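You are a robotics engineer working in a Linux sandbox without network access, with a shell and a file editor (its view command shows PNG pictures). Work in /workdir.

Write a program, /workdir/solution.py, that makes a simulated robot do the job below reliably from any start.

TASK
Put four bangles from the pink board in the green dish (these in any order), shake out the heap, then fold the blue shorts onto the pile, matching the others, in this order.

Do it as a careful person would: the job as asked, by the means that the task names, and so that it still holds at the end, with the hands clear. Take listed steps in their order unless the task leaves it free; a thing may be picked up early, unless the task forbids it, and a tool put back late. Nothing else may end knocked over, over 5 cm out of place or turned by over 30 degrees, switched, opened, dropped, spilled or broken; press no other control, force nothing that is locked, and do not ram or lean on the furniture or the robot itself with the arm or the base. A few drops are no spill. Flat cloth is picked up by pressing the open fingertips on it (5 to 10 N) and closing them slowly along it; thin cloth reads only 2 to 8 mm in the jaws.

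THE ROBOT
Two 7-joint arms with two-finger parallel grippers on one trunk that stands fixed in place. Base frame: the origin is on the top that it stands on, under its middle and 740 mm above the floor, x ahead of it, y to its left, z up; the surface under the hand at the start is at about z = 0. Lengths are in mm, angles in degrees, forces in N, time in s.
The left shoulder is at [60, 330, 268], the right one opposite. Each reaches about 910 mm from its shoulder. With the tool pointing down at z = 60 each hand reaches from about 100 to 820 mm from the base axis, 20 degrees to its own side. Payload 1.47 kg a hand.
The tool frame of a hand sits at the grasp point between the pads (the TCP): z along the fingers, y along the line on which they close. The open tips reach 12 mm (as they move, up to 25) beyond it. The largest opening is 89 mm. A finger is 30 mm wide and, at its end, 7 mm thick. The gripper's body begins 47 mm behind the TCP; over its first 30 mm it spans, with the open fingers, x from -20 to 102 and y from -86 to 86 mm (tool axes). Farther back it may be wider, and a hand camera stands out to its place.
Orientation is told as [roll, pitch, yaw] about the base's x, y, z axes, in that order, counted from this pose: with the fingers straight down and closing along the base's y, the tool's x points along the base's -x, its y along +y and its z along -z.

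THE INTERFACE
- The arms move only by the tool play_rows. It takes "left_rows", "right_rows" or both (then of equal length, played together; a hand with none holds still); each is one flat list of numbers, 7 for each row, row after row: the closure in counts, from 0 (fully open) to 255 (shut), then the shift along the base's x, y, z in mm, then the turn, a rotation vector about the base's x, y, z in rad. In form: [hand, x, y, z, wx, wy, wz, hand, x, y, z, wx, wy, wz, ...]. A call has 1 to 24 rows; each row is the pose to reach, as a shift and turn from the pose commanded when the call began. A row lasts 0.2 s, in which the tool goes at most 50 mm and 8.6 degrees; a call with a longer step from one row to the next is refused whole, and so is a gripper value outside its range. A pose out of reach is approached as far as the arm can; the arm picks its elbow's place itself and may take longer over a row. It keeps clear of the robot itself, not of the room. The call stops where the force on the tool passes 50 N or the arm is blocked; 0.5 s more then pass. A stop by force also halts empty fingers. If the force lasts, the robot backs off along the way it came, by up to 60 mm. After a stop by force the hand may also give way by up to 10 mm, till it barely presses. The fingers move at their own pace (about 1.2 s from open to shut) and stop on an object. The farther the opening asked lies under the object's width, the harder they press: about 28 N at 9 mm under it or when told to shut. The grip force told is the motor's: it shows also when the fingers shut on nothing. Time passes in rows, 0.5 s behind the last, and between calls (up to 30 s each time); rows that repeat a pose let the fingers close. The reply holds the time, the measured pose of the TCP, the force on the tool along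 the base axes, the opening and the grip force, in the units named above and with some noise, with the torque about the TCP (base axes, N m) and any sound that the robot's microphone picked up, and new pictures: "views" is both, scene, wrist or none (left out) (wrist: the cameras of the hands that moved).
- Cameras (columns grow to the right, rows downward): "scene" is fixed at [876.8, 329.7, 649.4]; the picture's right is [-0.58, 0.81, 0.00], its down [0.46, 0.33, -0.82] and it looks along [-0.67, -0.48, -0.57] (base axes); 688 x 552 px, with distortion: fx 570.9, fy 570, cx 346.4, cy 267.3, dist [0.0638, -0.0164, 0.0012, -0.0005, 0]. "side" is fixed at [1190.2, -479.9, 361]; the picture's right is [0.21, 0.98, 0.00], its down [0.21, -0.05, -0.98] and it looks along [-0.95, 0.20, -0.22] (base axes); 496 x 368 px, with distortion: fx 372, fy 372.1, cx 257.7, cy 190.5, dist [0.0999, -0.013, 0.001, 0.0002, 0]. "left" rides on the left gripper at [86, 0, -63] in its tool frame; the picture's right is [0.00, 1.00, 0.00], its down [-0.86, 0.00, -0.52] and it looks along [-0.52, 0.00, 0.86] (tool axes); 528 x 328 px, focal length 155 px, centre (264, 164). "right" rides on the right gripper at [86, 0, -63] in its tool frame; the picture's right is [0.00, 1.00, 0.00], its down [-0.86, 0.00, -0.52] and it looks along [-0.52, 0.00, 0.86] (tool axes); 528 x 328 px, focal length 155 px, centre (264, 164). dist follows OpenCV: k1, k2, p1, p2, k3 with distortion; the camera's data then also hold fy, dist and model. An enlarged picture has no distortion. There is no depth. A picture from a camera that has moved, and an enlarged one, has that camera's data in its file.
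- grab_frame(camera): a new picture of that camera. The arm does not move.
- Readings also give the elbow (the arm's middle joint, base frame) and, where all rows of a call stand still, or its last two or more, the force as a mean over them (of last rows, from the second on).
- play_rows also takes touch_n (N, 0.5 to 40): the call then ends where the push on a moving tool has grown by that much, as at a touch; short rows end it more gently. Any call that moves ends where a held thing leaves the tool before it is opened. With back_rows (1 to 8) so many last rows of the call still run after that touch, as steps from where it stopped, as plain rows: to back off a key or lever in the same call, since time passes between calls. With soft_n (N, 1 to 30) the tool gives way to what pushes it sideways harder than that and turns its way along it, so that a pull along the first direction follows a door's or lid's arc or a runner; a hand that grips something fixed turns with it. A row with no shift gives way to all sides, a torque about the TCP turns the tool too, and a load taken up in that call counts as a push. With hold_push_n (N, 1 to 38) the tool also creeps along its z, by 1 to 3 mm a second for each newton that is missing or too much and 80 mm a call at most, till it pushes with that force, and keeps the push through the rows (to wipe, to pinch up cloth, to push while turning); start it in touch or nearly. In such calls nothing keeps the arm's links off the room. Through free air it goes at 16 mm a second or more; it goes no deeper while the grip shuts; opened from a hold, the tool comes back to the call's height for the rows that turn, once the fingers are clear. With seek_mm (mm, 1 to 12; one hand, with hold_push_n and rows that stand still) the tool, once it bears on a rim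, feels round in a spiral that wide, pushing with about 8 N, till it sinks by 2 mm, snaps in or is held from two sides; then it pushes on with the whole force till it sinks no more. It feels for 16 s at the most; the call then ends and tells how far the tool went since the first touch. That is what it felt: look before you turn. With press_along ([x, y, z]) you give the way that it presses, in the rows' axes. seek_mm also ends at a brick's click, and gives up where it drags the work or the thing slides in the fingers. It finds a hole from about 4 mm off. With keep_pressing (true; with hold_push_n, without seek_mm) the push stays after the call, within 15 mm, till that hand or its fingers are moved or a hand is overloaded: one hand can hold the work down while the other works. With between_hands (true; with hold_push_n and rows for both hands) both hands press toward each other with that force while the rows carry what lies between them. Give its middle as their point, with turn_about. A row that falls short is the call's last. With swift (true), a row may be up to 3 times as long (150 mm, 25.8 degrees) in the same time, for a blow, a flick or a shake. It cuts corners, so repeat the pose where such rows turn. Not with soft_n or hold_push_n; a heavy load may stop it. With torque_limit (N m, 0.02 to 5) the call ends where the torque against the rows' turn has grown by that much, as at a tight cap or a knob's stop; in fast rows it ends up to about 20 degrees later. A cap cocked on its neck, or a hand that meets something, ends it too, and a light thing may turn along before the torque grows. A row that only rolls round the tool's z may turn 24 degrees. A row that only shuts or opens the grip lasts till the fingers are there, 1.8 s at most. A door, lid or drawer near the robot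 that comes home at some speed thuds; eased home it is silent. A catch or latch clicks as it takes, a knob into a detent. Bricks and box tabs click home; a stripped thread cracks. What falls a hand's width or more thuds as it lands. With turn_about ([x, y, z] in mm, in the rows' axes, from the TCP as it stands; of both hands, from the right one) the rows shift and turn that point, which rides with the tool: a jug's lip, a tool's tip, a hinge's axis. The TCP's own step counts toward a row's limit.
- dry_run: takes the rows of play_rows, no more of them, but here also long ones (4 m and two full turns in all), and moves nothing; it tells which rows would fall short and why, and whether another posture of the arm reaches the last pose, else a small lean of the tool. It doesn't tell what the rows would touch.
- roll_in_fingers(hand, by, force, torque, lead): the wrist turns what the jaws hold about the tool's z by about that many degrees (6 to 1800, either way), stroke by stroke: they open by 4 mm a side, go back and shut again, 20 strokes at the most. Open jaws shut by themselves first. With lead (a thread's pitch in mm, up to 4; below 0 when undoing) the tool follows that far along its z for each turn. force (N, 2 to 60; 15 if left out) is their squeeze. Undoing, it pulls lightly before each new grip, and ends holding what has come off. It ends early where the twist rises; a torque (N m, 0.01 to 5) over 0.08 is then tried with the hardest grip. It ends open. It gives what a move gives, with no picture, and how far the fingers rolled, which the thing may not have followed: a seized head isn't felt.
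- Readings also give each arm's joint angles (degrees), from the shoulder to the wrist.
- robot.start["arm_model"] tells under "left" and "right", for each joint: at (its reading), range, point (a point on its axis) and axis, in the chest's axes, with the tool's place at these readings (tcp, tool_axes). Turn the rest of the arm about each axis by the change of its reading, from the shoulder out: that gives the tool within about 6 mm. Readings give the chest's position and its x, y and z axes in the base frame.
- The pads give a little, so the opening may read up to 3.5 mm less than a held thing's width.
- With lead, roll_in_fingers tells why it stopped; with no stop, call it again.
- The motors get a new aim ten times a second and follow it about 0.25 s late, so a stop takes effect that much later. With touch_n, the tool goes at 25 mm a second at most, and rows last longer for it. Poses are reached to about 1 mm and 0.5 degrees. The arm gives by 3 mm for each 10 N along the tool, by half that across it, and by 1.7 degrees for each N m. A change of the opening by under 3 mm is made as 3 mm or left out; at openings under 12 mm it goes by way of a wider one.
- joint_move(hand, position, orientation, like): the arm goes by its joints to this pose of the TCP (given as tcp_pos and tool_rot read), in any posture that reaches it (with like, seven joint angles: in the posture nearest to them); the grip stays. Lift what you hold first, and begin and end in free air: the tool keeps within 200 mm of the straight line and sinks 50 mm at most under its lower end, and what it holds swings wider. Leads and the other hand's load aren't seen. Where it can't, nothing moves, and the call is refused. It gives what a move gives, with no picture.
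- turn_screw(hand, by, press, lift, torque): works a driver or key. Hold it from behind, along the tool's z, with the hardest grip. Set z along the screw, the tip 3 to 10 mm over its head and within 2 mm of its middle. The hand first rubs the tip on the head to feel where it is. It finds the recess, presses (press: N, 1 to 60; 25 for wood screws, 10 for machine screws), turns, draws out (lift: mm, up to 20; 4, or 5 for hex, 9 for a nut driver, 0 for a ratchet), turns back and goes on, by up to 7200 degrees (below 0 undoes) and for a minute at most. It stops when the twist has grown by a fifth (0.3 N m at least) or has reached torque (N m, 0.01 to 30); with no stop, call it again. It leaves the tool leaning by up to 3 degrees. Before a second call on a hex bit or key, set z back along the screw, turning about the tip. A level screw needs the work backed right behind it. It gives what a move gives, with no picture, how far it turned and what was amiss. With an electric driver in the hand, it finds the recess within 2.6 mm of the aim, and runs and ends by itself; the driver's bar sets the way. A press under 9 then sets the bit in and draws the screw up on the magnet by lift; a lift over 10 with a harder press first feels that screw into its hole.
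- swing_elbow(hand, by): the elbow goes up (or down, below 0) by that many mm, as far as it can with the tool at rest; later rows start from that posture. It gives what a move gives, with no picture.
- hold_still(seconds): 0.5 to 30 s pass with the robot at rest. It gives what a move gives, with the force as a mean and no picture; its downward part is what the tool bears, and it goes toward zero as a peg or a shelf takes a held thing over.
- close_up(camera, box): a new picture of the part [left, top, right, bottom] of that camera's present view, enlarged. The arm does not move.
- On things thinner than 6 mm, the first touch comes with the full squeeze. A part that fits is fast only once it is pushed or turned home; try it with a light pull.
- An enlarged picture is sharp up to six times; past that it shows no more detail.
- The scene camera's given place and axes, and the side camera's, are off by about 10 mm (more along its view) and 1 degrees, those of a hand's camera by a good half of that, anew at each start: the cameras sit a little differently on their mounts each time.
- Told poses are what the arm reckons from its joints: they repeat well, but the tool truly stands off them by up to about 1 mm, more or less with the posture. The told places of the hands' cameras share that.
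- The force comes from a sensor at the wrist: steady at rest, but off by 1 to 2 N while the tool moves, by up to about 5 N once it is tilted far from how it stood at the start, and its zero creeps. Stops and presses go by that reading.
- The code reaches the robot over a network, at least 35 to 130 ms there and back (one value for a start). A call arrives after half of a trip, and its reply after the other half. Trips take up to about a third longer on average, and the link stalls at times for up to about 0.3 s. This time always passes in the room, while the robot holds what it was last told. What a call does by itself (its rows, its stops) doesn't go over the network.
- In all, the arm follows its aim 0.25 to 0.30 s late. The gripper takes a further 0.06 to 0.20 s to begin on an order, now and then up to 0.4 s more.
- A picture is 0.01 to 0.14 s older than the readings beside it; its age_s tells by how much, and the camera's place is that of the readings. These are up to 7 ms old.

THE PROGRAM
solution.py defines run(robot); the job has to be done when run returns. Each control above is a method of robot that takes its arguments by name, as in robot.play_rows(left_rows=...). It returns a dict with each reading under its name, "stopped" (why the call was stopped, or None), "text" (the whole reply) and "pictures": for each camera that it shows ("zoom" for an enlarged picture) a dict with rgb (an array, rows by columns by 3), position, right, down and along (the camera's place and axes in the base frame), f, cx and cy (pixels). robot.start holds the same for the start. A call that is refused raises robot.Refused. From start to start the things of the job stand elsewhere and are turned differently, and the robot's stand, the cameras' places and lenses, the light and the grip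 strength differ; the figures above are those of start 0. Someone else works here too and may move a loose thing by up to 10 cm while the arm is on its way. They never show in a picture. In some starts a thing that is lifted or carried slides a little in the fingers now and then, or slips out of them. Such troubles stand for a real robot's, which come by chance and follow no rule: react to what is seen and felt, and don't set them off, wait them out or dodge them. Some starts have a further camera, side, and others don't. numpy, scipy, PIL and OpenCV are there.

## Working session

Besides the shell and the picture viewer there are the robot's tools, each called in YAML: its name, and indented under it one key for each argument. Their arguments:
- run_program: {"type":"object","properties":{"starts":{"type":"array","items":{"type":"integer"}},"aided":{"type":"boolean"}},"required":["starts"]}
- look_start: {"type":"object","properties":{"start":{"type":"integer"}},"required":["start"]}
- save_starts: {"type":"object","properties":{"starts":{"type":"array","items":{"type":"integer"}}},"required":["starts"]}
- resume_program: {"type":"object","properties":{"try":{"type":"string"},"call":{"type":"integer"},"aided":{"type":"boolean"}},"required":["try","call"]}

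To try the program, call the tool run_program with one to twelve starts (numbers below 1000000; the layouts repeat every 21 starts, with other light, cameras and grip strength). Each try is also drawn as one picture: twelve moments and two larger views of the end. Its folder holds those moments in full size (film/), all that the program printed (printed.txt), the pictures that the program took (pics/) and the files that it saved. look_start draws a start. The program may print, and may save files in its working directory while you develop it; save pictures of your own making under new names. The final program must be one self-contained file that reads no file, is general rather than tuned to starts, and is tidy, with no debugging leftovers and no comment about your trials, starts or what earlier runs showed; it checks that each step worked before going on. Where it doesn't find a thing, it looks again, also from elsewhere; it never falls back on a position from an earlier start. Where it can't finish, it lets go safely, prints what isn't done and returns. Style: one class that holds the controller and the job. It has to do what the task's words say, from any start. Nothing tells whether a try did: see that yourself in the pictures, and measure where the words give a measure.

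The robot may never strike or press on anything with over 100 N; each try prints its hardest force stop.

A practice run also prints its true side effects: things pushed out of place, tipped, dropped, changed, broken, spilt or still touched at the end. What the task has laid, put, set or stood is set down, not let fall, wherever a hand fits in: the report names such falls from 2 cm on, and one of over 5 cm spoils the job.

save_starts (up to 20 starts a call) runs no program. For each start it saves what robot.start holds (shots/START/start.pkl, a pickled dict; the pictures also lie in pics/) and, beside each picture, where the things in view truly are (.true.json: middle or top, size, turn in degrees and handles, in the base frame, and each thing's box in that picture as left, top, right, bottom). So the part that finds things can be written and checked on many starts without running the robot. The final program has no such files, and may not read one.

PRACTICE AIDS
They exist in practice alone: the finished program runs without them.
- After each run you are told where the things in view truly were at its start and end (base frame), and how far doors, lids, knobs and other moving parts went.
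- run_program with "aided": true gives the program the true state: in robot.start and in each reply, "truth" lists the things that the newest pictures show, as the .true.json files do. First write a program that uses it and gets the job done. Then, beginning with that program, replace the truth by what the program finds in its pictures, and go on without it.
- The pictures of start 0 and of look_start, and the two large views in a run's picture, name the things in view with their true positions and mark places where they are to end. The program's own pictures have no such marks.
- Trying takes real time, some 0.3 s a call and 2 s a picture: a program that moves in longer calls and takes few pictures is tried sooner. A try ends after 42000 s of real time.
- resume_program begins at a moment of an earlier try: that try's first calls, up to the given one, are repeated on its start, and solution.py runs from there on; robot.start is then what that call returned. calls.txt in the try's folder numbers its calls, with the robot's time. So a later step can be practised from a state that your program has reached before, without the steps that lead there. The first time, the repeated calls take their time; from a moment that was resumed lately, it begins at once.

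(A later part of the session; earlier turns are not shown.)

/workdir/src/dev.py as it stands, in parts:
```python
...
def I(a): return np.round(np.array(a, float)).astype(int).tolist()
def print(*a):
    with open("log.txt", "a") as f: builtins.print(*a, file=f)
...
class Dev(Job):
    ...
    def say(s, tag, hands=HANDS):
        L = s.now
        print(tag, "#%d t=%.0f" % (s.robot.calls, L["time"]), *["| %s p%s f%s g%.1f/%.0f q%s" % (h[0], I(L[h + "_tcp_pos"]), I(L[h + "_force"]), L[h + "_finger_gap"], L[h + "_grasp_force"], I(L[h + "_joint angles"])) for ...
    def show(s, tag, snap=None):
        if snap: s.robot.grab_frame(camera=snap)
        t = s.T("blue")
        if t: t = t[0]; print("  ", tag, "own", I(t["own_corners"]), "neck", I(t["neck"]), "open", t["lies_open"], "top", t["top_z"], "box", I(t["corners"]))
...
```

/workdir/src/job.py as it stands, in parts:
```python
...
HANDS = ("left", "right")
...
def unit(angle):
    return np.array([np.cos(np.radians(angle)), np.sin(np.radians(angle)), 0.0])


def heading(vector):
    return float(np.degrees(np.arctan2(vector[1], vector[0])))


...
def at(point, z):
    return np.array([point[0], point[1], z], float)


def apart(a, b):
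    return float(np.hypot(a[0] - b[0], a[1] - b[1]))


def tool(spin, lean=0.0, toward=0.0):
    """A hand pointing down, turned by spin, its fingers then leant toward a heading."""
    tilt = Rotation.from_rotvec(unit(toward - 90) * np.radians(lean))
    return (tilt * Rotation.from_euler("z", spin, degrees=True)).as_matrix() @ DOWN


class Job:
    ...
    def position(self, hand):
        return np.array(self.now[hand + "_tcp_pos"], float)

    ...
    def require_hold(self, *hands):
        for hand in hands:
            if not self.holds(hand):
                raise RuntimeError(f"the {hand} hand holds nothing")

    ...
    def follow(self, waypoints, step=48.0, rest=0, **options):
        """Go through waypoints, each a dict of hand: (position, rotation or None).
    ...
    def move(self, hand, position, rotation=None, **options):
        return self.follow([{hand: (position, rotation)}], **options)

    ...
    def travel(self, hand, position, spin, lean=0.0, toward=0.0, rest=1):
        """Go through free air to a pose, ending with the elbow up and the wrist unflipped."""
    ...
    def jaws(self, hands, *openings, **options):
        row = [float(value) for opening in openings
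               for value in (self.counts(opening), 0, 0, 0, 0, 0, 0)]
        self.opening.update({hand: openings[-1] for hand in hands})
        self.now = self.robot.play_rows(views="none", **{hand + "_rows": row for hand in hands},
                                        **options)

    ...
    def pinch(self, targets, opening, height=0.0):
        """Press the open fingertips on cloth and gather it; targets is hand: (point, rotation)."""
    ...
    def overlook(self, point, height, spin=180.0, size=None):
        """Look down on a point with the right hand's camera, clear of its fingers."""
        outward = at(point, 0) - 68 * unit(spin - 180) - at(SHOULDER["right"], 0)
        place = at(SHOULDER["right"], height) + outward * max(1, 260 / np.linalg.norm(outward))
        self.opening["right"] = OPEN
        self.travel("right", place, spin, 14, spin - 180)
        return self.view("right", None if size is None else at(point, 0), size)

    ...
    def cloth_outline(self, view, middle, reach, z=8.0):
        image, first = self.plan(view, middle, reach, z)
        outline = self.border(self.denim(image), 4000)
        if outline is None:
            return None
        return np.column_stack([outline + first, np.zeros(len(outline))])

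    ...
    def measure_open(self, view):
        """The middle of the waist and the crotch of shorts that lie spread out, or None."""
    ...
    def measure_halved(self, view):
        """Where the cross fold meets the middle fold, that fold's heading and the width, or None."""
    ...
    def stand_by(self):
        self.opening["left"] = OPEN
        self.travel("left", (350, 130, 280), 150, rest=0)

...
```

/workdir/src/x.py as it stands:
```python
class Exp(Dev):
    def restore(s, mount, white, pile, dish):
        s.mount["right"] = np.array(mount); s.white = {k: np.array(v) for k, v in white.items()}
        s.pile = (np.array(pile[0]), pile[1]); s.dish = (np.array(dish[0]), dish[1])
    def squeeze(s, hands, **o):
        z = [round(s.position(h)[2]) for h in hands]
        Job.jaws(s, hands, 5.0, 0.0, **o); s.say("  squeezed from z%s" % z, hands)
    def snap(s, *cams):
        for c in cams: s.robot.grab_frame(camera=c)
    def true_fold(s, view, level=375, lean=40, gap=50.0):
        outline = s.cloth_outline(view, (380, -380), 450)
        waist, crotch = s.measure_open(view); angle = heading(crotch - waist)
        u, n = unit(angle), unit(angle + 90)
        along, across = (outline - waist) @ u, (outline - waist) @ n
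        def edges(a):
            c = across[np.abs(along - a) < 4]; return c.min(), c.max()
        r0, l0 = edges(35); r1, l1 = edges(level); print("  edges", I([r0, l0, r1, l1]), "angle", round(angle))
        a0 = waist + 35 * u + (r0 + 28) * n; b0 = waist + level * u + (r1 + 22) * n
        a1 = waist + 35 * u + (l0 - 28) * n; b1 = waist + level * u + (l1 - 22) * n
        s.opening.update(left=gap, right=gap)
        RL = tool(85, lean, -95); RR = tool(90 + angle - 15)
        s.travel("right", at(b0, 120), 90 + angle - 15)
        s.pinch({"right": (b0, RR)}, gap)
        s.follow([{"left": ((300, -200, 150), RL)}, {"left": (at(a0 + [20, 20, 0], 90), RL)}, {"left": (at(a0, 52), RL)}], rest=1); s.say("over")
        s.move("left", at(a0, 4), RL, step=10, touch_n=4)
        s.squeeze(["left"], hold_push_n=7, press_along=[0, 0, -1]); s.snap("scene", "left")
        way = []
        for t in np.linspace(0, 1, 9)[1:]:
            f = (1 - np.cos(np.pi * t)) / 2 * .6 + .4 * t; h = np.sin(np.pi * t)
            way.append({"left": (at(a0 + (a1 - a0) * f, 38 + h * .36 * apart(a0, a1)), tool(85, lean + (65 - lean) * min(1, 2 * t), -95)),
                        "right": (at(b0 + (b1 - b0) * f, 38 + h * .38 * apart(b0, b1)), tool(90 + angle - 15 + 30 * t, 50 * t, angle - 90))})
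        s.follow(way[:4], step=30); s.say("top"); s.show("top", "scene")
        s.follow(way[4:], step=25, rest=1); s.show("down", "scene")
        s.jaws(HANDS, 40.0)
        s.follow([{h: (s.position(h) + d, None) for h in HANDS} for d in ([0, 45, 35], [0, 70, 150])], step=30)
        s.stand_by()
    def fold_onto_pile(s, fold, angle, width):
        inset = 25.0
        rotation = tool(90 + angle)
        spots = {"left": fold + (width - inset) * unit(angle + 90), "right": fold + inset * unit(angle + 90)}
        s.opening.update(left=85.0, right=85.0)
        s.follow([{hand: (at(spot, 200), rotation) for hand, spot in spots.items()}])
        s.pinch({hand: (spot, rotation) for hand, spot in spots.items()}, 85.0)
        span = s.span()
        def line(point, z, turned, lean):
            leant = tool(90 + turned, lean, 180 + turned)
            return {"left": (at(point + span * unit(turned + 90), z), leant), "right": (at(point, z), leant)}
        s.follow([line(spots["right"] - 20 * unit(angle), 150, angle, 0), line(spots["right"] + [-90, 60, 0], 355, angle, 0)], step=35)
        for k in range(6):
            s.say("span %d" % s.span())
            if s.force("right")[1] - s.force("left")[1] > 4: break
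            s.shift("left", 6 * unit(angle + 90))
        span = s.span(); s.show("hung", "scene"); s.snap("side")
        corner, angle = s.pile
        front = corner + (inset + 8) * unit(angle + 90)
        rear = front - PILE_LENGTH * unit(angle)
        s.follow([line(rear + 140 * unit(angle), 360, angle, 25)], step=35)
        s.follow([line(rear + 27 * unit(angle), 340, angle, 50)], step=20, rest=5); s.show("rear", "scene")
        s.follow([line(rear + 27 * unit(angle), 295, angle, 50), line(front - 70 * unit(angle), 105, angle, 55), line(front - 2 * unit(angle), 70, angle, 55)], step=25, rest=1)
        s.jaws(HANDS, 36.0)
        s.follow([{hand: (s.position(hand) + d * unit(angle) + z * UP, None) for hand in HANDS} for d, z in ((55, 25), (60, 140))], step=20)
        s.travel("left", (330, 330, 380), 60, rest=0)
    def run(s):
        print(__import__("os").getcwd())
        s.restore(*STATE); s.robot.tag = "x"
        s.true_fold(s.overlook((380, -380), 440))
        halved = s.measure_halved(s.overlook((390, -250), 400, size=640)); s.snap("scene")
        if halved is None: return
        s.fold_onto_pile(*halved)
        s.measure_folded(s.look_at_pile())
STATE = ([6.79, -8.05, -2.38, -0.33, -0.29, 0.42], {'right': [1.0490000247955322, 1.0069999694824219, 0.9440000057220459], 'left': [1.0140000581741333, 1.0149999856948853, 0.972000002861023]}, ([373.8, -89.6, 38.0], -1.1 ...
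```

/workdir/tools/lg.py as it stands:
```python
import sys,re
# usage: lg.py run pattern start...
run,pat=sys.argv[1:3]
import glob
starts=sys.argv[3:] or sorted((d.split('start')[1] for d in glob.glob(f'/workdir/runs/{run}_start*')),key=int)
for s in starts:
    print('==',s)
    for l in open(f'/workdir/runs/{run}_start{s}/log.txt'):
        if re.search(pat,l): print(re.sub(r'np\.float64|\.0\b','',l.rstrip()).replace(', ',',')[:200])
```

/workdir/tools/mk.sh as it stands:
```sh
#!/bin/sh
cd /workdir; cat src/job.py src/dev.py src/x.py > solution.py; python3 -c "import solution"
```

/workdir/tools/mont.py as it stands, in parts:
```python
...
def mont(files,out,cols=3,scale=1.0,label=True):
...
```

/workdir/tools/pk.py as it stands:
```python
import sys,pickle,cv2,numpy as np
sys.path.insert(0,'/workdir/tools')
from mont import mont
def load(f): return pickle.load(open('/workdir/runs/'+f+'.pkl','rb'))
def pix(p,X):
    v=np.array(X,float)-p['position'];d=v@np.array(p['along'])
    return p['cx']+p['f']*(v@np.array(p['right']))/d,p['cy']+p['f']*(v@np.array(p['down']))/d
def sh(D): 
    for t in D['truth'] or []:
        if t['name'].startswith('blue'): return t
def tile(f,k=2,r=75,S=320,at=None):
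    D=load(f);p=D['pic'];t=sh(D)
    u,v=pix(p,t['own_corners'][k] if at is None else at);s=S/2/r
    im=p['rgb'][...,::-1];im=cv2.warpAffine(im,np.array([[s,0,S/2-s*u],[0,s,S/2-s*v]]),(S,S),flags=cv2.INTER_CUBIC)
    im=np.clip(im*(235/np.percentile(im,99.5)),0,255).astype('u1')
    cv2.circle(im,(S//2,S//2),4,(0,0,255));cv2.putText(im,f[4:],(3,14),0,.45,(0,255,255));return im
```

```bash
cd /workdir && sed -n 330,565p src/job.py
```

```text
    def find_dish(self, view, middle, reach):
        """The middle of the dish's rim and the heading of a side."""
        image, first = self.plan(view, middle, reach, DISH_RIM)
        light, over_blue, over_red = self.colours(image)
        green = ((over_red > 0.035) & (over_blue > -0.005) & (light > 0.16)).astype(np.uint8)
        green = cv2.morphologyEx(green, cv2.MORPH_OPEN, np.ones((3, 3), np.uint8))
        count, labels = cv2.connectedComponents(cv2.dilate(green, np.ones((25, 25), np.uint8)))
        for label in range(1, count):
            points = np.argwhere((labels == label) & (green > 0))[:, ::-1].astype(np.float32)
            centre, sides, angle = cv2.minAreaRect(points)
            if all(DISH_SIDE - 12 < side < DISH_SIDE + 25 for side in sides):
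                return at(first + centre, DISH_RIM), wrap(angle, 0, 90)
        return None

    def find_pile(self, view, middle, reach):
        """The corner where the top garment's two folds meet, and the heading of its long edge."""
        image, first = self.plan(view, middle, reach, PILE_TOP - 5)
        light, over_blue, over_red = self.colours(image, 2.0)
        cream = (light > 0.6) & (over_blue > 0.014) & (over_red > -0.04) & (over_red < 0.01)
        cream = cv2.morphologyEx(cream.astype(np.uint8), cv2.MORPH_OPEN, np.ones((15, 15), np.uint8))
        outline = self.border(cream, 45000)
        if outline is None:
            return None
        outline = outline + first
        angle = wrap(cv2.minAreaRect(outline.astype(np.float32))[2], 0, 90)
        for _ in range(3):
            along, across = outline @ unit(angle)[:2], outline @ unit(angle + 90)[:2]
            front, side = np.percentile(along, 95), np.percentile(across, 5)
            on_front = (along > front - 14) & (across > side + 25) & (across < side + 210)
            on_side = (across < side + 14) & (along < front - 25) & (along > front - 240)
            if min(on_front.sum(), on_side.sum()) < 90:
                return None
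            slopes = (np.polyfit(along[on_side], across[on_side], 1)[0],
                      -np.polyfit(across[on_front], along[on_front], 1)[0])
            point = (np.median(along[on_front]) * unit(angle)
                     + np.median(across[on_side]) * unit(angle + 90))
            angle += np.degrees(np.mean(slopes))
        return at(point, PILE_TOP - 5), angle

    def calibrate(self, views):
        """Fit the right camera's mount so that several views agree on the things of the board."""
        marks, sightings = [], []
        for view in views:
            things = self.find_dish(view, (450, -80), 400), self.find_pile(view, (260, 0), 340)
            for point in self.find_rings(view, (450, -120), 340) + [t[0] for t in things if t]:
                known = [k for k, mark in enumerate(marks) if np.linalg.norm(mark - point) < 30]
                if not known:
                    marks.append(point)
                sightings.append((view, known[0] if known else len(marks) - 1, self.pixels(view, point)))
        if not sightings:
            return
        marks = np.array(marks)

        def misfit(x):
            self.mount["right"], places = x[:6], x[6:].reshape(-1, 3)
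            errors = [(self.pixels(view, places[k]) - pixel) / view["focal"] * 300
                      for view, k, pixel in sightings]
            return np.concatenate([*errors, x[:6] / [5, 5, 10, 0.7, 0.7, 0.7], (places - marks)[:, 2] / 3])

        start = np.concatenate([self.mount["right"], marks.ravel()])
        self.mount["right"] = least_squares(misfit, start, loss="soft_l1", f_scale=1.5, max_nfev=15).x[:6]

    # The shorts in the pictures

    def cloth_outline(self, view, middle, reach, z=8.0):
        image, first = self.plan(view, middle, reach, z)
        outline = self.border(self.denim(image), 4000)
        if outline is None:
            return None
        return np.column_stack([outline + first, np.zeros(len(outline))])

    def stitch_line(self, view, tip, along, inward):
        """How clearly the waistband's stitching runs beside the edge that leaves a corner."""
        s, t = np.meshgrid(np.arange(20.0, 66.0), np.arange(WAISTBAND - 14, WAISTBAND + 15))
        best = 0.0
        for slope in np.linspace(-0.2, 0.2, 9):
            offset = t + slope * (s - 40)
            strip = self.sample(view, at(tip, 8) + s[..., None] * along + offset[..., None] * inward)
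            if self.denim(strip).mean() < 0.9:
                continue
            light = np.log(strip.sum(axis=2) + 0.05)
            above, line, below = light[:-8], light[4:-4], light[8:]
            dip = np.minimum(np.clip(above - line, -0.1, 0.1).mean(axis=1),
                             np.clip(below - line, -0.1, 0.1).mean(axis=1))
            best = max(best, dip.max())
        return best

    def cloth_corners(self, view, outline):
        """The outline's corners as (likeness to a waist corner, tip, inward heading), best first."""
        found = []
        for index, angle in zip(*self.corners(outline, 18, 130)):
            around = np.roll(outline, -index, axis=0)
            tip = around[0]
            sides = [heading(around[sign * 22] - around[sign * 4]) for sign in (1, -1)]
            inward = heading(unit(sides[0]) + unit(sides[1]))
            likeness = 0.0
            for sign in (1, -1):
                along = unit(heading(around[sign * 65] - around[sign * 8]))
                across = np.cross(UP, along)
                across *= np.sign(across @ unit(inward))
                bow = np.ptp(around[sign * np.arange(8, 66)] @ across)
                likeness = max(likeness, min(self.stitch_line(view, tip, along, across) / 0.02, 1.5)
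                               + np.exp(-bow / 5))
            found.append((likeness - abs(angle - 95) / 40, tip, inward))
        return sorted(found, key=lambda corner: -corner[0])

    def find_free_corner(self, views):
        """The waist's other corner, where the silhouettes of the hanging shorts agree on a tip."""
        top = self.position("right")
        sights = []
        for view in views:
            outline = self.border(self.denim(view["rgb"]), 1500)
            if outline is None:
                continue
            distance = np.linalg.norm(view["origin"] - top + WAIST * UP)
            indices, angles = self.corners(outline, max(5, int(18 * view["focal"] / distance)), 140)
            tips = outline[indices]
            inside = np.all((tips > 4) & (tips < np.array(view["rgb"].shape[1::-1]) - 5), axis=1)
            if inside.any():
                sights.append((*self.rays(view, tips[inside]), np.minimum((160 - angles[inside]) / 60, 1)))
        best, corner = 1.0, None
        for (a, first, _), (b, second, _) in combinations(sights, 2):
            for ray in first:
                for other in second:
                    s, t = np.linalg.lstsq(np.stack([ray, -other], axis=1), b - a, rcond=None)[0]
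                    point = (a + s * ray + b + t * other) / 2
                    if not (WAIST - 75 < top[2] - point[2] < WAIST + 15 and apart(point, top) < 170
                            and ray @ other < 0.96):
                        continue
                    support = sum(
                        np.max(weights * np.exp(-np.sum(np.cross(rays, point - origin) ** 2, axis=1) / 250))
                        for origin, rays, weights in sights)
                    if support > best:
                        best, corner = support, point
        return corner

    def measure_open(self, view):
        """The middle of the waist and the crotch of shorts that lie spread out, or None."""
        outline = self.cloth_outline(view, (380, -380), 450)
        if outline is None:
            return None
        tips = outline[self.corners(outline, 25, 140)[0]]
        pairs = [(a, b) for a in tips for b in tips
                 if max(a[0], b[0]) < 330 and a[1] - b[1] > WAIST - 45 and apart(a, b) < WAIST + 35]
        if not pairs:
            return None
        left, right = min(pairs, key=lambda pair: pair[0][0] + pair[1][0])
        waist, angle = (left + right) / 2, heading(left - right) - 90
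        along, across = (outline - waist) @ unit(angle), (outline - waist) @ unit(angle + 90)
        levels = np.arange(50.0, RISE - 30, 20.0)
        cuts = [across[np.abs(along - level) < 4] for level in levels]
        if min(len(cut) for cut in cuts) < 2:
            return None
        middles = np.array([(cut.max() + cut.min()) / 2 for cut in cuts])
        if np.ptp(cuts[-1]) < 1.33 * WAIST or np.abs(middles).max() > 28:
            return None
        central = np.abs(across) < 45
        start = np.median(along[central & (along < 100)])
        notch = np.argmin(np.where(central & (along > 100), along, np.inf))
        crotch = along[notch], across[notch]
        if abs(crotch[0] - start - RISE) > 30:
            crotch = start + RISE, middles[-1]
        return [waist + s * unit(angle) + t * unit(angle + 90)
                for s, t in ((start, middles[:3].mean()), crotch)]

    def measure_halved(self, view):
        """Where the cross fold meets the middle fold, that fold's heading and the width, or None."""
        outline = self.cloth_outline(view, (380, -330), 400, z=15.0)
        if outline is None:
            return None
        rear = np.percentile(outline[:, 0], 3)
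        cuts = [outline[np.abs(outline[:, 0] - rear - s) < 3] for s in range(40, 290, 20)]
        if min(len(cut) for cut in cuts) < 2:
            return None
        edge = np.array([cut[cut[:, 1].argmin()] for cut in cuts])
        angle = np.degrees(np.arctan(np.polyfit(edge[:, 0], edge[:, 1], 1)[0]))
        relative = outline - edge.mean(axis=0)
        along, across = relative @ unit(angle), relative @ unit(angle + 90)
        on_waist = (along < -60) & (across > 25) & (across < WAIST / 2 - 35)
        if on_waist.sum() < 50:
            return None
        fold = np.median(along[on_waist]) + PILE_LENGTH
        cut, band = (across[np.abs(along - s) < 8] for s in (fold, fold - PILE_LENGTH + 30))
        if min(len(cut), len(band)) < 2 or not (240 < np.ptp(cut) < 320 and 165 < np.ptp(band) < 235):
            return None
        return edge.mean(axis=0) + fold * unit(angle) + cut.min() * unit(angle + 90), angle, np.ptp(cut)

    def measure_folded(self, view):
        """How far the shorts reach beyond the pile's front, rear, right and left edges, or None."""
        corner, angle = self.pile
        outline = self.cloth_outline(view, corner, 450, z=PILE_TOP + 15)
        if outline is None:
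            return None
        along, across = (outline - corner) @ unit(angle), (outline - corner) @ unit(angle + 90)
        return np.array([along.max(), -PILE_LENGTH - along.min(), -across.min(), across.max() - PILE_WIDTH])

    # The bangles

    def survey(self, first):
        """Look over the board from several places; give the bangles that lie outside the dish."""
        places = [((420, -270), 300, 150), ((370, 30), 380, 190), ((480, -50), 220, 260)]
        views = [self.overlook(*place) for place in places]
        if first:
            self.calibrate(views)
        self.locate_pile(views)
        sighted = [dish for dish in (self.find_dish(view, (450, -80), 400) for view in views) if dish]
        if not sighted:
            raise RuntimeError("the dish is not in sight")
        self.dish = sighted[0]
        self.inspect_dish()
        loose = []
        for view in views:
            for ring in self.find_rings(view, (380, -200), 450):
                if not self.in_dish(ring) and all(apart(ring, other) > 35 for other in loose):
                    loose.append(ring)
        return loose

    def locate_pile(self, views):
        sighted = [pile for pile in (self.find_pile(view, (260, 0), 340) for view in views) if pile]
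        if sighted:
            self.pile = tuple(np.median(part, axis=0) for part in zip(*sighted))

    def in_dish(self, point):
        middle, angle = self.dish
        return max(abs((point - middle) @ unit(angle + a)) for a in (0, 90)) < DISH_SIDE / 2

    def inspect_dish(self):
        """Look at the dish from right above it, and note where bangles lie in it."""
        for height in (170, 300):
            spin = wrap(heading(self.dish[0][:2] - SHOULDER["right"]) + 180, 180)
            view = self.overlook(self.dish[0], height, spin, size=1.8 * height)
            dish = self.find_dish(view, self.dish[0], 220)
            if dish:
                self.dish = dish
                self.stored = [ring - dish[0] for ring in self.find_rings(view, dish[0], 120)
                               if self.in_dish(ring)]
```

resume_program:
  try: "024_start7"
  call: 153
  aided: true

```text
start 7: the program crashed; ended at 235 s after 0 calls; force stops 0; side effects: none; picture: runs/025_start7/film.png
truly, at the start (base frame, mm): bangle middle [428.0, -74.0, 15.0], turned -92.0 degrees; keep dish top [480.0, 144.0, 10.0], turned 88.0 degrees; bangle middle [536.0, -79.0, 15.0], turned 91.0 degrees; bangle middle [427.0, 8.0, 15.0], turned -92.0 degrees; bangle middle [526.0, 16.0, 15.0], turned -70.0 degrees; blue denim shorts middle [166.0, -776.0, 30.0], its own corners (two of the hem, then the upper outer ends) [[79.0, -813.0, 2.0], [196.0, -830.0, -5.0], [221.0, -770.0, 3.0], [67.0, -679.0, 6.0]], the middle of its top edge [232.0, -693.0, 1.0], 24% lying open; green dish middle [480.0, 144.0, 19.0], turned 88.0 degrees; pink board middle [325.0, 60.0, 3.0], turned 88.0 degrees; folded cream shorts middle [240.0, 70.0, 34.0], turned 89.0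 degrees; folded black shorts middle [249.0, 70.0, 15.0], turned 87.0 degrees
truly, at the end (base frame, mm): bangle middle [515.0, 173.0, 19.0], turned -70.0 degrees; keep dish top [480.0, 144.0, 10.0], turned 88.0 degrees; bangle middle [453.0, 177.0, 19.0], turned -105.0 degrees; bangle middle [512.0, 110.0, 19.0], turned -48.0 degrees; bangle middle [449.0, 113.0, 19.0], turned 91.0 degrees; blue denim shorts middle [414.0, -355.0, 3.0], its own corners (two of the hem, then the upper outer ends) [[602.0, -645.0, 33.0], [636.0, -84.0, -57.0], [200.0, -165.0, 21.0], [160.0, -512.0, 16.0]], the middle of its top edge [184.0, -319.0, 2.0], 90% lying open; folded cream shorts middle [240.0, 70.0, 34.0], turned 89.0 degrees; pink board middle [325.0, 60.0, 3.0], turned 88.0 degrees; folded black shorts middle [249.0, 70.0, 15.0], turned 87.0 degrees; green dish middle [480.0, 144.0, 19.0], turned 88.0 degrees; yellow small plug middle [341.0, 395.0, 6.0], turned 90.0 degrees; yellow lead middle [459.0, 425.0, 2.0]; yellow wide plug middle [340.0, 455.0, 6.0], turned 90.0 degrees; label feeder middle [253.0, -530.0, -232.0], turned 90.0 degrees
truly, parts that move: pink mailer front wall turns from 90 (shut) to 0 (open) degrees: 0 at the start, 0 to 0 on the way, 0 at the end; pink mailer left front ear turns from 90 (shut) to 0 (open) degrees: -0 at the start, -0 to -0 on the way, -0 at the end; pink mailer right front ear turns from 90 (shut) to 0 (open) degrees: -0 at the start, -0 to -0 on the way, -0 at the end
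Traceback (most recent call last):
  File "solution.py", line 949, in run
    job = Exp(robot)
  File "solution.py", line 892, in __init__
    super().__init__(Spy(robot)); s.robot.job = s; s.v = which(robot)
                                                         ~~~~~^^^^^^^
  File "solution.py", line 869, in which
    key = robot.start["pictures"]["scene"]["position"]
          ~~~~~~~~~~~~~~~~~~~~~~~^^^^^^^^^
KeyError: 'scene'
```

```bash
cd /workdir && python3 - <<'E'
import re
s=open('src/dev.py').read()
s=s.replace('''    key = robot.start["pictures"]["scene"]["position"]\n''','''    if "scene" not in (robot.start.get("pictures") or {}): return -1\n    key = robot.start["pictures"]["scene"]["position"]\n''')
open('src/dev.py','w').write(s)
E
sh tools/mk.sh; sed -n 150,158p runs/024_start7/calls.txt | cut -c1-200
```

```text
150 228.4 s play_rows
151 230.2 s play_rows
152 233.5 s joint_move
153 234.9 s play_rows
154 237.2 s play_rows
155 237.2 s grab_frame
156 239.6 s play_rows
157 242.8 s play_rows
158 244.3 s play_rows
```

resume_program:
  try: "024_start7"
  call: 153
  aided: true

```text
start 7: the program ran to its end; ended at 269 s after 19 calls; force stops 0; side effects: none; picture: runs/026_start7/film.png
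truly, at the start (base frame, mm): bangle middle [428.0, -74.0, 15.0], turned -92.0 degrees; keep dish top [480.0, 144.0, 10.0], turned 88.0 degrees; bangle middle [536.0, -79.0, 15.0], turned 91.0 degrees; bangle middle [427.0, 8.0, 15.0], turned -92.0 degrees; bangle middle [526.0, 16.0, 15.0], turned -70.0 degrees; blue denim shorts middle [166.0, -776.0, 30.0], its own corners (two of the hem, then the upper outer ends) [[79.0, -813.0, 2.0], [196.0, -830.0, -5.0], [221.0, -770.0, 3.0], [67.0, -679.0, 6.0]], the middle of its top edge [232.0, -693.0, 1.0], 24% lying open; green dish middle [480.0, 144.0, 19.0], turned 88.0 degrees; pink board middle [325.0, 60.0, 3.0], turned 88.0 degrees; folded cream shorts middle [240.0, 70.0, 34.0], turned 89.0 degrees; folded black shorts middle [249.0, 70.0, 15.0], turned 87.0 degrees
truly, at the end (base frame, mm): bangle middle [515.0, 173.0, 19.0], turned -70.0 degrees; keep dish top [480.0, 144.0, 10.0], turned 88.0 degrees; bangle middle [453.0, 177.0, 19.0], turned -105.0 degrees; bangle middle [512.0, 110.0, 19.0], turned -48.0 degrees; bangle middle [449.0, 113.0, 19.0], turned 91.0 degrees; blue denim shorts middle [449.0, -237.0, 7.0], its own corners (two of the hem, then the upper outer ends) [[619.0, -136.0, 10.0], [630.0, -75.0, -63.0], [206.0, -181.0, 23.0], [385.0, -427.0, 8.0]], the middle of its top edge [214.0, -340.0, 6.0], 46% lying open; folded black shorts middle [249.0, 72.0, 15.0], turned 87.0 degrees; green dish middle [480.0, 144.0, 19.0], turned 88.0 degrees; folded cream shorts middle [241.0, 91.0, 33.0], turned 89.0 degrees; pink board middle [325.0, 60.0, 3.0], turned 88.0 degrees; pink mailer front wall middle [303.0, 0.0, -268.0], turned to 0.0 degrees (shut 90.0, open 0.0); hanger frame middle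 [154.0, -94.0, -346.0], turned 90.0 degrees; hanger board middle [154.0, -125.0, -357.0], turned 90.0 degrees; pink mailer right front ear middle [302.0, 122.0, -268.0], turned to -0.0 degrees (shut 90.0, open 0.0)
truly, parts that move: pink mailer front wall turns from 90 (shut) to 0 (open) degrees: 0 at the start, 0 to 0 on the way, 0 at the end; pink mailer right front ear turns from 90 (shut) to 0 (open) degrees: -0 at the start, -0 to -0 on the way, -0 at the end
```

```bash
cd /workdir; cat runs/026_start7/log.txt; ls runs/026_start7 runs/026_start7/pics
```

```text
/workdir/runs/026_start7
  open [[186, -331, 0], [467, -356, 0]]
   flat own [[602, -645, 33], [636, -84, -57], [200, -165, 21], [160, -512, 16]] neck [184, -319, 2] open 0.9 top 44.0 box [[647, -90, -48], [203, -149, 10], [160, -512, 16], [611, -649, 22]]
  edges [-183, 185, -290, 302] angle -5
  squeezed from z[27] #6 t=251 | r p[536, -631, 29] f[0, 0, 6] g6.8/8 q[-156, -73, 102, 101, 75, 75, 38]
over #7 t=254 | l p[311, -129, 178] f[0, 0, 0] g50.0/0 q[59, 1, 1, 135, 43, 21, -57] | r p[536, -632, 29] f[-1, 2, 8] g7.2/8 q[-156, -73, 102, 100, 75, 75, 38]
  squeezed from z[178] #10 t=257 | l p[310, -130, 174] f[0, 0, 0] g0.0/23 q[59, 1, 1, 135, 44, 20, -58]
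top #14 t=262 | l p[221, -333, 151] f[0, -1, 1] g0.0/23 q[18, 65, 72, 117, 20, -29, -80] | r p[560, -358, 246] f[-1, 0, -1] g5.6/4 q[-104, -56, 84, 105, 32, 76, 69]
   top own [[588, -373, 177], [634, -78, -59], [203, -184, 23], [307, -506, 9]] neck [203, -342, 2] open 0.59 top 248.0 box [[663, -349, 34], [617, -69, -23], [203, -168, 11], [307, -506, 9]]
   down own [[613, -132, 13], [633, -75, -61], [206, -181, 23], [385, -425, 8]] neck [214, -340, 7] open 0.46 top 50.0 box [[643, -312, -48], [614, -63, -12], [206, -167, 10], [252, -374, 6]]
  opening #17 t=266 | l p[233, -184, 48] f[0, -12, 18] g0.0/23 q[-5, 79, 67, 143, 3, -39, -87] | r p[585, -86, 40] f[-2, -2, 4] g6.4/6 q[-116, -87, 108, 48, 30, 100, 98]
  STOP stopped in row 2 (left hand): the arm was blocked (hand on something outside); the commanded pose is now the measured on
ile "solution.py", line 1019, in run
    s.true_fold(s.overlook((380, -380), 440))
    ~~~~~~~~~~~^^^^^^^^^^^^^^^^^^^^^^^^^^^^^^
  File "solution.py", line 988, in true_fold
    s.follow([{h: (s.position(h) + d, None) for h in HANDS} for d in ([0, 45, 35], [0, 70, 150])], step=30)
    ~~~~~~~~^^^^^^^^^^^^^^^^^^^^^^^^^^^^^^^^^^^^^^^^^^^^^^^^^^^^^^^^^^^^^^^^^^^^^^^^^^^^^^^^^^^^^^^^^^^^^^^
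  File "solution.py", line 146, in follow
    raise RuntimeError(stopped)
RuntimeError: stopped in row 2 (left hand): the arm was blocked (hand on something outside); the commanded pose is now the measured one

runs/026_start7:
01_x.pkl
02_x.pkl
03_x.pkl
04_x.pkl
05_x.pkl
calls.txt
film
film.png
log.txt
pics
printed.txt
solution.py

runs/026_start7/pics:
187_right.json
187_right.png
197_scene.json
197_scene.png
198_left.json
198_left.png
201_scene.json
201_scene.png
203_scene.json
203_scene.png
```

View /workdir/runs/026_start7/film.png

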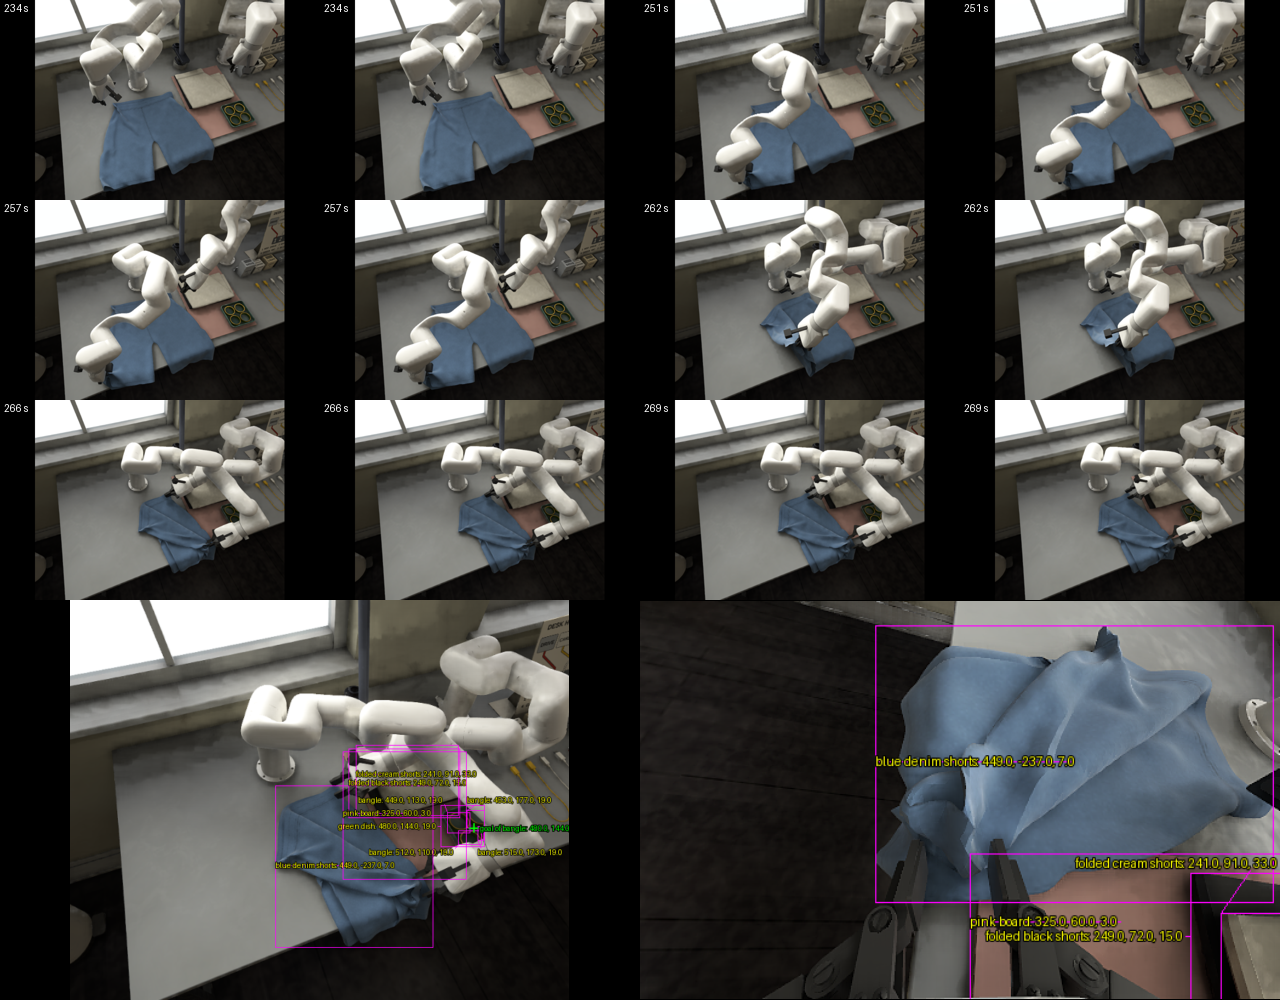

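```bash
cd /workdir
cat tools/top.py; ls runs/024_start1/*.pkl | xargs -n1 basename | tr '\n' ' '; python3 tools/lg.py 024 'flat own' | cut -c1-150
```

```text
import sys,glob;sys.path[:0]=['/workdir/tools','/workdir/src']
from pk import *
from ortho import ortho
from scipy.spatial.transform import Rotation
def fixed(D):
    p=dict(D['pic']);m=D['mount'][D['cam']];A=np.array([p[k] for k in('right','down','along')]).T
    p['position']=np.array(p['position'])+A@m[:3];A=A@Rotation.from_rotvec(np.radians(m[3:])).as_matrix()
    p['right'],p['down'],p['along']=A.T;return p
if __name__=='__main__':
    # top.py cols half scale  run_start:tag:index:cx,cy,z ...
    cols,half,s=int(sys.argv[1]),float(sys.argv[2]),float(sys.argv[3]);out=[]
    for a in sys.argv[4:]:
        r,tag,k,c=a.split(':');run,starts=r.split('_')
        for st in starts.split(','):
            fs=[f for f in sorted(glob.glob(f'/workdir/runs/{run}_start{st}/*_{tag}.pkl'),key=lambda f:int(f.split('/')[-1].split('_')[0]))]
            Ds=[D for D in (pickle.load(open(f,'rb')) for f in fs) if D['cam']=='right']
            try: D=Ds[int(k)]
            except IndexError: continue
            im=ortho(fixed(D),*map(float,c.split(',')),half,s);cv2.putText(im,f'{run}_{st} {tag}{k}',(40,14),0,.5,(0,255,255));out.append(im)
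    mont(out,'/workdir/tmp/a.png',cols)
01_survey.pkl 02_survey.pkl 03_survey.pkl 04_survey.pkl 05_survey.pkl 06_take_bangle.pkl 07_set_bangle.pkl 08_set_bangle.pkl 09_set_bangle.pkl 10_set_bangle.pkl 11_store_bangles.pkl 12_store_bangles.pkl 13_take_bangle.pkl 14_set_bangle.pkl 15_set_bangle.pkl 16_store_bangles.pkl 17_store_bangles.pkl 18_take_bangle.pkl 19_take_bangle.pkl 20_set_bangle.pkl 21_set_bangle.pkl 22_store_bangles.pkl 23_store_bangles.pkl 24_take_bangle.pkl 25_set_bangle.pkl 26_set_bangle.pkl 27_store_bangles.pkl 28_store_bangles.pkl 29_pick_corner.pkl 30_pick_corner.pkl 31_pick_corner.pkl 32_pick_corner.pkl 33_pick_corner.pkl 34_take_free_corner.pkl 35_take_free_corner.pkl 36_take_free_corner.pkl 37_take_free_corner.pkl 38_fold_shorts.pkl 39_fold_shorts.pkl 40_fold_shorts.pkl 41_fold_shorts.pkl 42_fold_shorts.pkl 43_fold_shorts.pkl == 0
== 1
   flat own [[613,-622,10],[634,-130,-83],[220,-171,23],[167,-513,20]] neck [203,-333,2] open 0.82 top 40 box [[656,-142,-70],[224,-162,7],[167,-513,2
== 2
== 3
   flat own [[621,-547,19],[643,-129,-78],[221,-159,17],[170,-506,16]] neck [203,-339,2] open 0.77 top 42 box [[663,-142,-61],[221,-159,17],[173,-512,
== 4
   flat own [[649,-567,-19],[641,-144,-102],[256,-162,23],[202,-506,15]] neck [242,-324,2] open 0.72 top 36 box [[628,-117,-27],[258,-158,14],[202,-50
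== 5
   flat own [[638,-517,-9],[639,-90,-70],[209,-165,15],[185,-519,9]] neck [203,-356,2] open 0.77 top 39 box [[651,-94,-62],[209,-165,15],[184,-524,18]
== 6
   flat own [[625,-580,1],[646,-136,-75],[221,-165,8],[174,-508,7]] neck [209,-349,2] open 0.79 top 36 box [[666,-149,-57],[221,-165,8],[173,-515,16],
== 7
   flat own [[602,-645,33],[636,-84,-57],[200,-165,21],[160,-512,16]] neck [184,-319,2] open 0.9 top 44 box [[647,-90,-48],[203,-149,10],[160,-512,16]
== 8
   flat own [[393,-463,7],[625,-414,-51],[585,-222,29],[253,-112,50]] neck [426,-165,12] open 0.57 top 67 box [[610,-527,17],[587,-219,9],[249,-109,57
== 9
   flat own [[626,-567,15],[643,-165,-59],[213,-160,18],[170,-505,13]] neck [195,-332,2] open 0.77 top 35 box [[631,-121,-57],[213,-160,18],[170,-510,
== 11
== 12
```

```bash
cd /workdir && python3 tools/top.py 3 340 0.62 024_1,3,4,5,6,9:fold_shorts:0:390,-350,5
```

```text
(no output)
```

View /workdir/tmp/a.png

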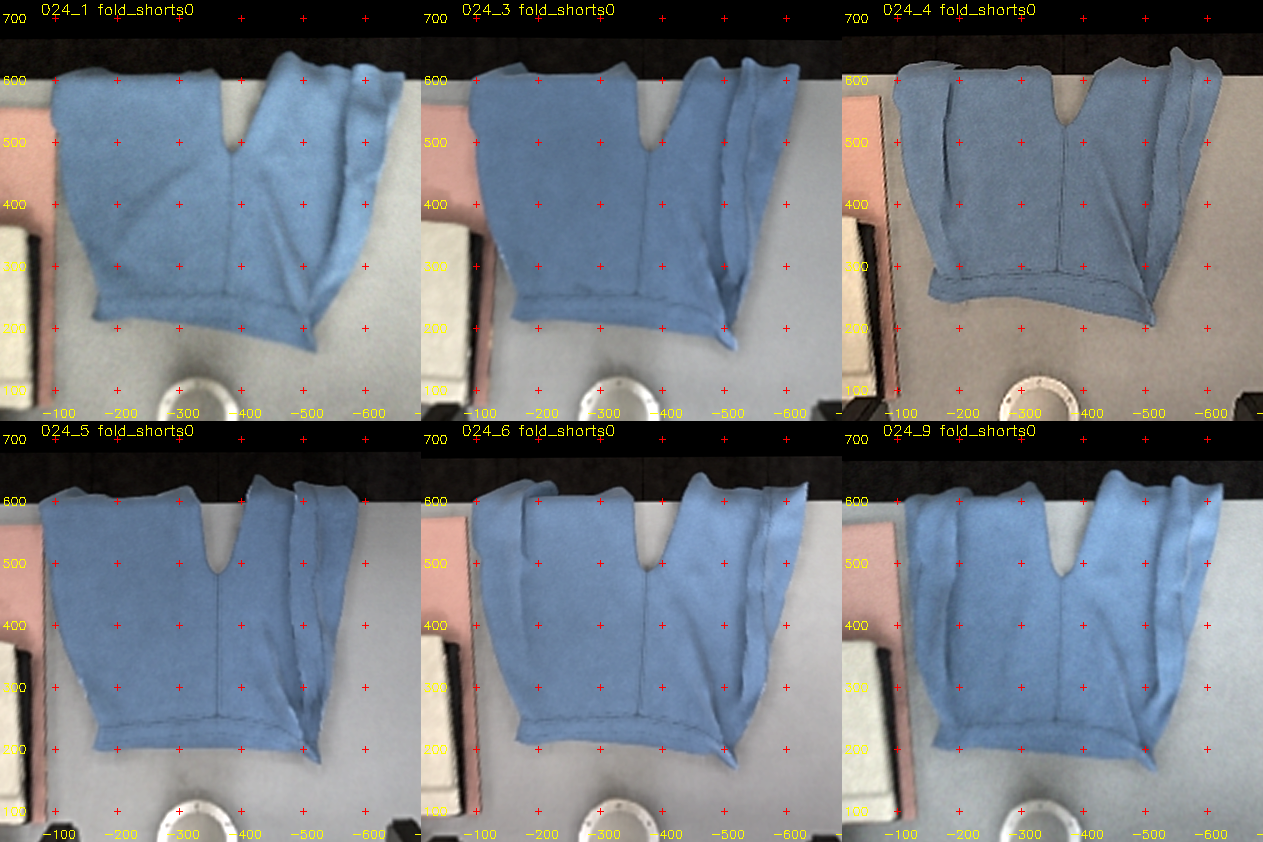

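```bash
cd /workdir && ls runs | grep -E '^01[3-9]' | tr '\n' ' '; ls runs/014_*/pics | tail -30 | grep png | tr '\n' ' '; cat tools/mont.py | head -20; cat tools/last.py | head -30
```

```text
013_start1 014_start1 015_start1 016_start1 017_start1 018_start1 019_start1 041_scene.png 043_scene.png 048_right.png 049_scene.png import sys,cv2,numpy as np
def mont(files,out,cols=3,scale=1.0,label=True):
    ims=[]
    for f in files:
        im=cv2.imread(f) if isinstance(f,str) else f
        if im is None: continue
        if scale!=1: im=cv2.resize(im,None,fx=scale,fy=scale,interpolation=cv2.INTER_AREA if scale<1 else cv2.INTER_CUBIC)
        im=im.copy()
        if label and isinstance(f,str): cv2.putText(im,'/'.join(f.split('/')[-3:]).replace('pics/','').replace('.png',''),(3,14),0,0.45,(0,255,255),1)
        ims.append(im)
    h=max(i.shape[0] for i in ims);w=max(i.shape[1] for i in ims)
    rows=(len(ims)+cols-1)//cols
    M=np.zeros((rows*h,cols*w,3),np.uint8)
    for k,i in enumerate(ims): M[k//cols*h:k//cols*h+i.shape[0],k%cols*w:k%cols*w+i.shape[1]]=i
    cv2.imwrite(out,M)
if __name__=='__main__':
    mont(sys.argv[4:],sys.argv[1],int(sys.argv[2]),float(sys.argv[3]))
import sys,glob,cv2,json,numpy as np
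sys.path.insert(0,'tools')
from mont import mont
# usage: last.py rundir... : log + all program pictures (after the start), cropped to the cloth
ims=[]
for d in sys.argv[2:]:
    d='runs/'+d
    try: print(d,'\n'+''.join(l[:200].rstrip()+'\n' for l in open(d+'/log.txt') if not l.startswith('STOP stopped in row') or 'changed by' not in l))
    except FileNotFoundError: pass
    fs=[f for f in sorted(glob.glob(d+'/pics/*.png')) if '/000_' not in f]
    ims+=fs[-int(sys.argv[1]):]
out=[]
for f in ims:
    im=cv2.imread(f);h,w=im.shape[:2]
    x=im.astype(int);m=((x[...,0]-x[...,2])>22)&(x[...,0]>x[...,1]+6)
    n,L,S,_=cv2.connectedComponentsWithStats(m.astype('u1'))
    if n>1:
        k=1+S[1:,4].argmax();a,b_,c,e=S[k,:4];r=int(max(c/4,e/3)*.5*1.5)+6;cx,cy=a+c/2,b_+e/2
        s=120/r/2*1.0
        im=cv2.warpAffine(im,np.array([[s,0,240-s*cx],[0,s,180-s*cy]]),(480,360),flags=cv2.INTER_CUBIC)
    else: im=cv2.resize(im,(480,360))
    im=np.clip(im*(200/np.percentile(im,99)),0,255).astype('u1')
    cv2.putText(im,f[5:].replace('/pics','')[:-4],(3,14),0,.45,(0,255,255));out.append(im)
mont(out,'tmp/a.png',min(4,len(out)))
```

```bash
cd /workdir && python3 - <<'E'
import sys,glob;sys.path.insert(0,'tools')
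from mont import mont
fs=[]
for r in ('013','014','015','016','017'):
    f=sorted(glob.glob(f'runs/{r}_start1/pics/*_right.png'));fs.append(f[-1])
fs.append(sorted(glob.glob('runs/019_start1/pics/*_right.png'))[-1])
mont(fs,'tmp/a.png',3,0.8)
E
```

```text
(no output)
```

View /workdir/tmp/a.png

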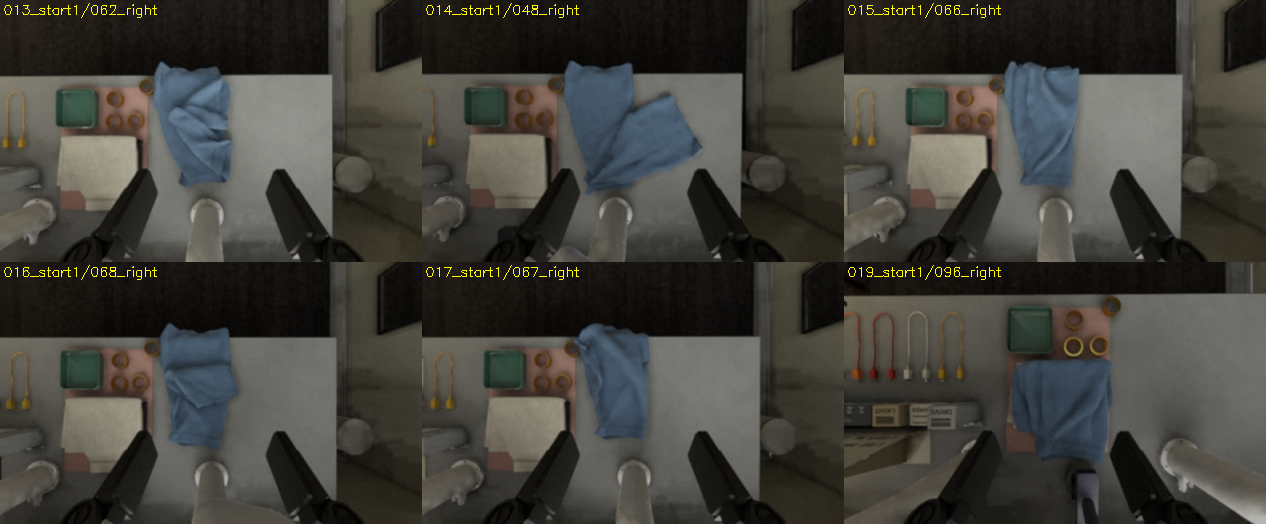

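```bash
cd /workdir && python3 - <<'E'
s=open('src/x.py').read()
a=s.index('    def true_fold');b=s.index('    def fold_onto_pile')
s=s[:a]+'''    def true_fold(s, view, level=390, lean=36, gap=46.0, yaw=180, inw=38, zl=45, zr=50, over=0):
        outline = s.cloth_outline(view, (380, -380), 450)
        waist, crotch = s.measure_open(view); angle = heading(crotch - waist)
        u, n = unit(angle), unit(angle + 90)
        along, across = (outline - waist) @ u, (outline - waist) @ n
        def edges(a):
            c = across[np.abs(along - a) < 4]; return c.min(), c.max()
        r0, l0 = edges(30); r1, l1 = edges(level)
        top = np.median(along[(along < 60) & (np.abs(across - r0 - inw) < 10)])
        print("  edges", I([r0, l0, r1, l1, top]), "angle", round(angle))
        a0 = waist + (top + 7 + gap / 2) * u + (r0 + inw) * n; b0 = waist + level * u + (r1 + 7 + gap / 2) * n
        a1 = waist + (7 + gap / 2) * u + (l0 - inw + over) * n; b1 = waist + level * u + (l1 - 7 - gap / 2 + over) * n
        s.opening.update(left=gap, right=gap)
        w = angle - 100; RL = tool(w + 180, lean, w)
        s.travel("right", at(b0, 140), 170 + angle)
        s.follow([{"left": ((330, -200, 170), tool(w + 180, 10, w))}, {"left": (at(a0 + [40, 60, 0], 110), RL)}, {"left": (at(a0, 52), RL)}], rest=1); s.say("over")
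        if apart(s.position("left"), a0) > 12: raise RuntimeError("short")
        s.move("left", at(a0, 4), RL, step=10, touch_n=4)
        s.squeeze(["left"], hold_push_n=7, press_along=[0, 0, -1]); s.snap("left")
        s.pinch({"right": (b0, tool(170 + angle))}, gap); s.require_hold(*HANDS)
        way = []
        for t in np.linspace(0, 1, 9)[1:]:
            f = (1 - np.cos(np.pi * t)) / 2 * .6 + .4 * t; h = np.sin(np.pi * t)
            way.append({"left": (at(a0 + (a1 - a0) * f, 30 + (zl - 30) * t + h * .38 * apart(a0, a1)), tool(w + 180 + yaw * t, lean * (1 - t) ** 1.3, w)),
                        "right": (at(b0 + (b1 - b0) * f, 30 + (zr - 30) * t + h * .38 * apart(b0, b1)), tool(170 + angle + 20 * t, 35 * t, angle - 90))})
        s.follow(way[:4], step=30); s.say("top"); s.show("top", "scene")
        s.follow(way[4:], step=25, rest=1); s.show("down", "scene"); s.snap("left")
        s.jaws(HANDS, 40.0)
        s.follow([{h: (s.position(h) + d, None) for h in HANDS} for d in ([0, 15, 40], [0, 50, 150])], step=30)
        s.stand_by()
'''+s[b:]
a=s.index('    def run(s)');b=s.index('STATE =')
s=s[:a]+'''    def run(s):
        k = int(__import__("os").getcwd().split("/")[-1][:3]) - FIRST; print("variant", VARIANTS[k])
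        s.restore(*STATE); s.robot.tag = "x"
        s.true_fold(s.overlook((380, -380), 440), **VARIANTS[k])
        halved = s.measure_halved(s.overlook((390, -230), 380, size=600)); s.snap("scene")
FIRST = 27
VARIANTS = [dict(), dict(yaw=0, zl=70)]
'''+s[b:]
open('src/x.py','w').write(s)
E
sh tools/mk.sh
```

```text
(no output)
```

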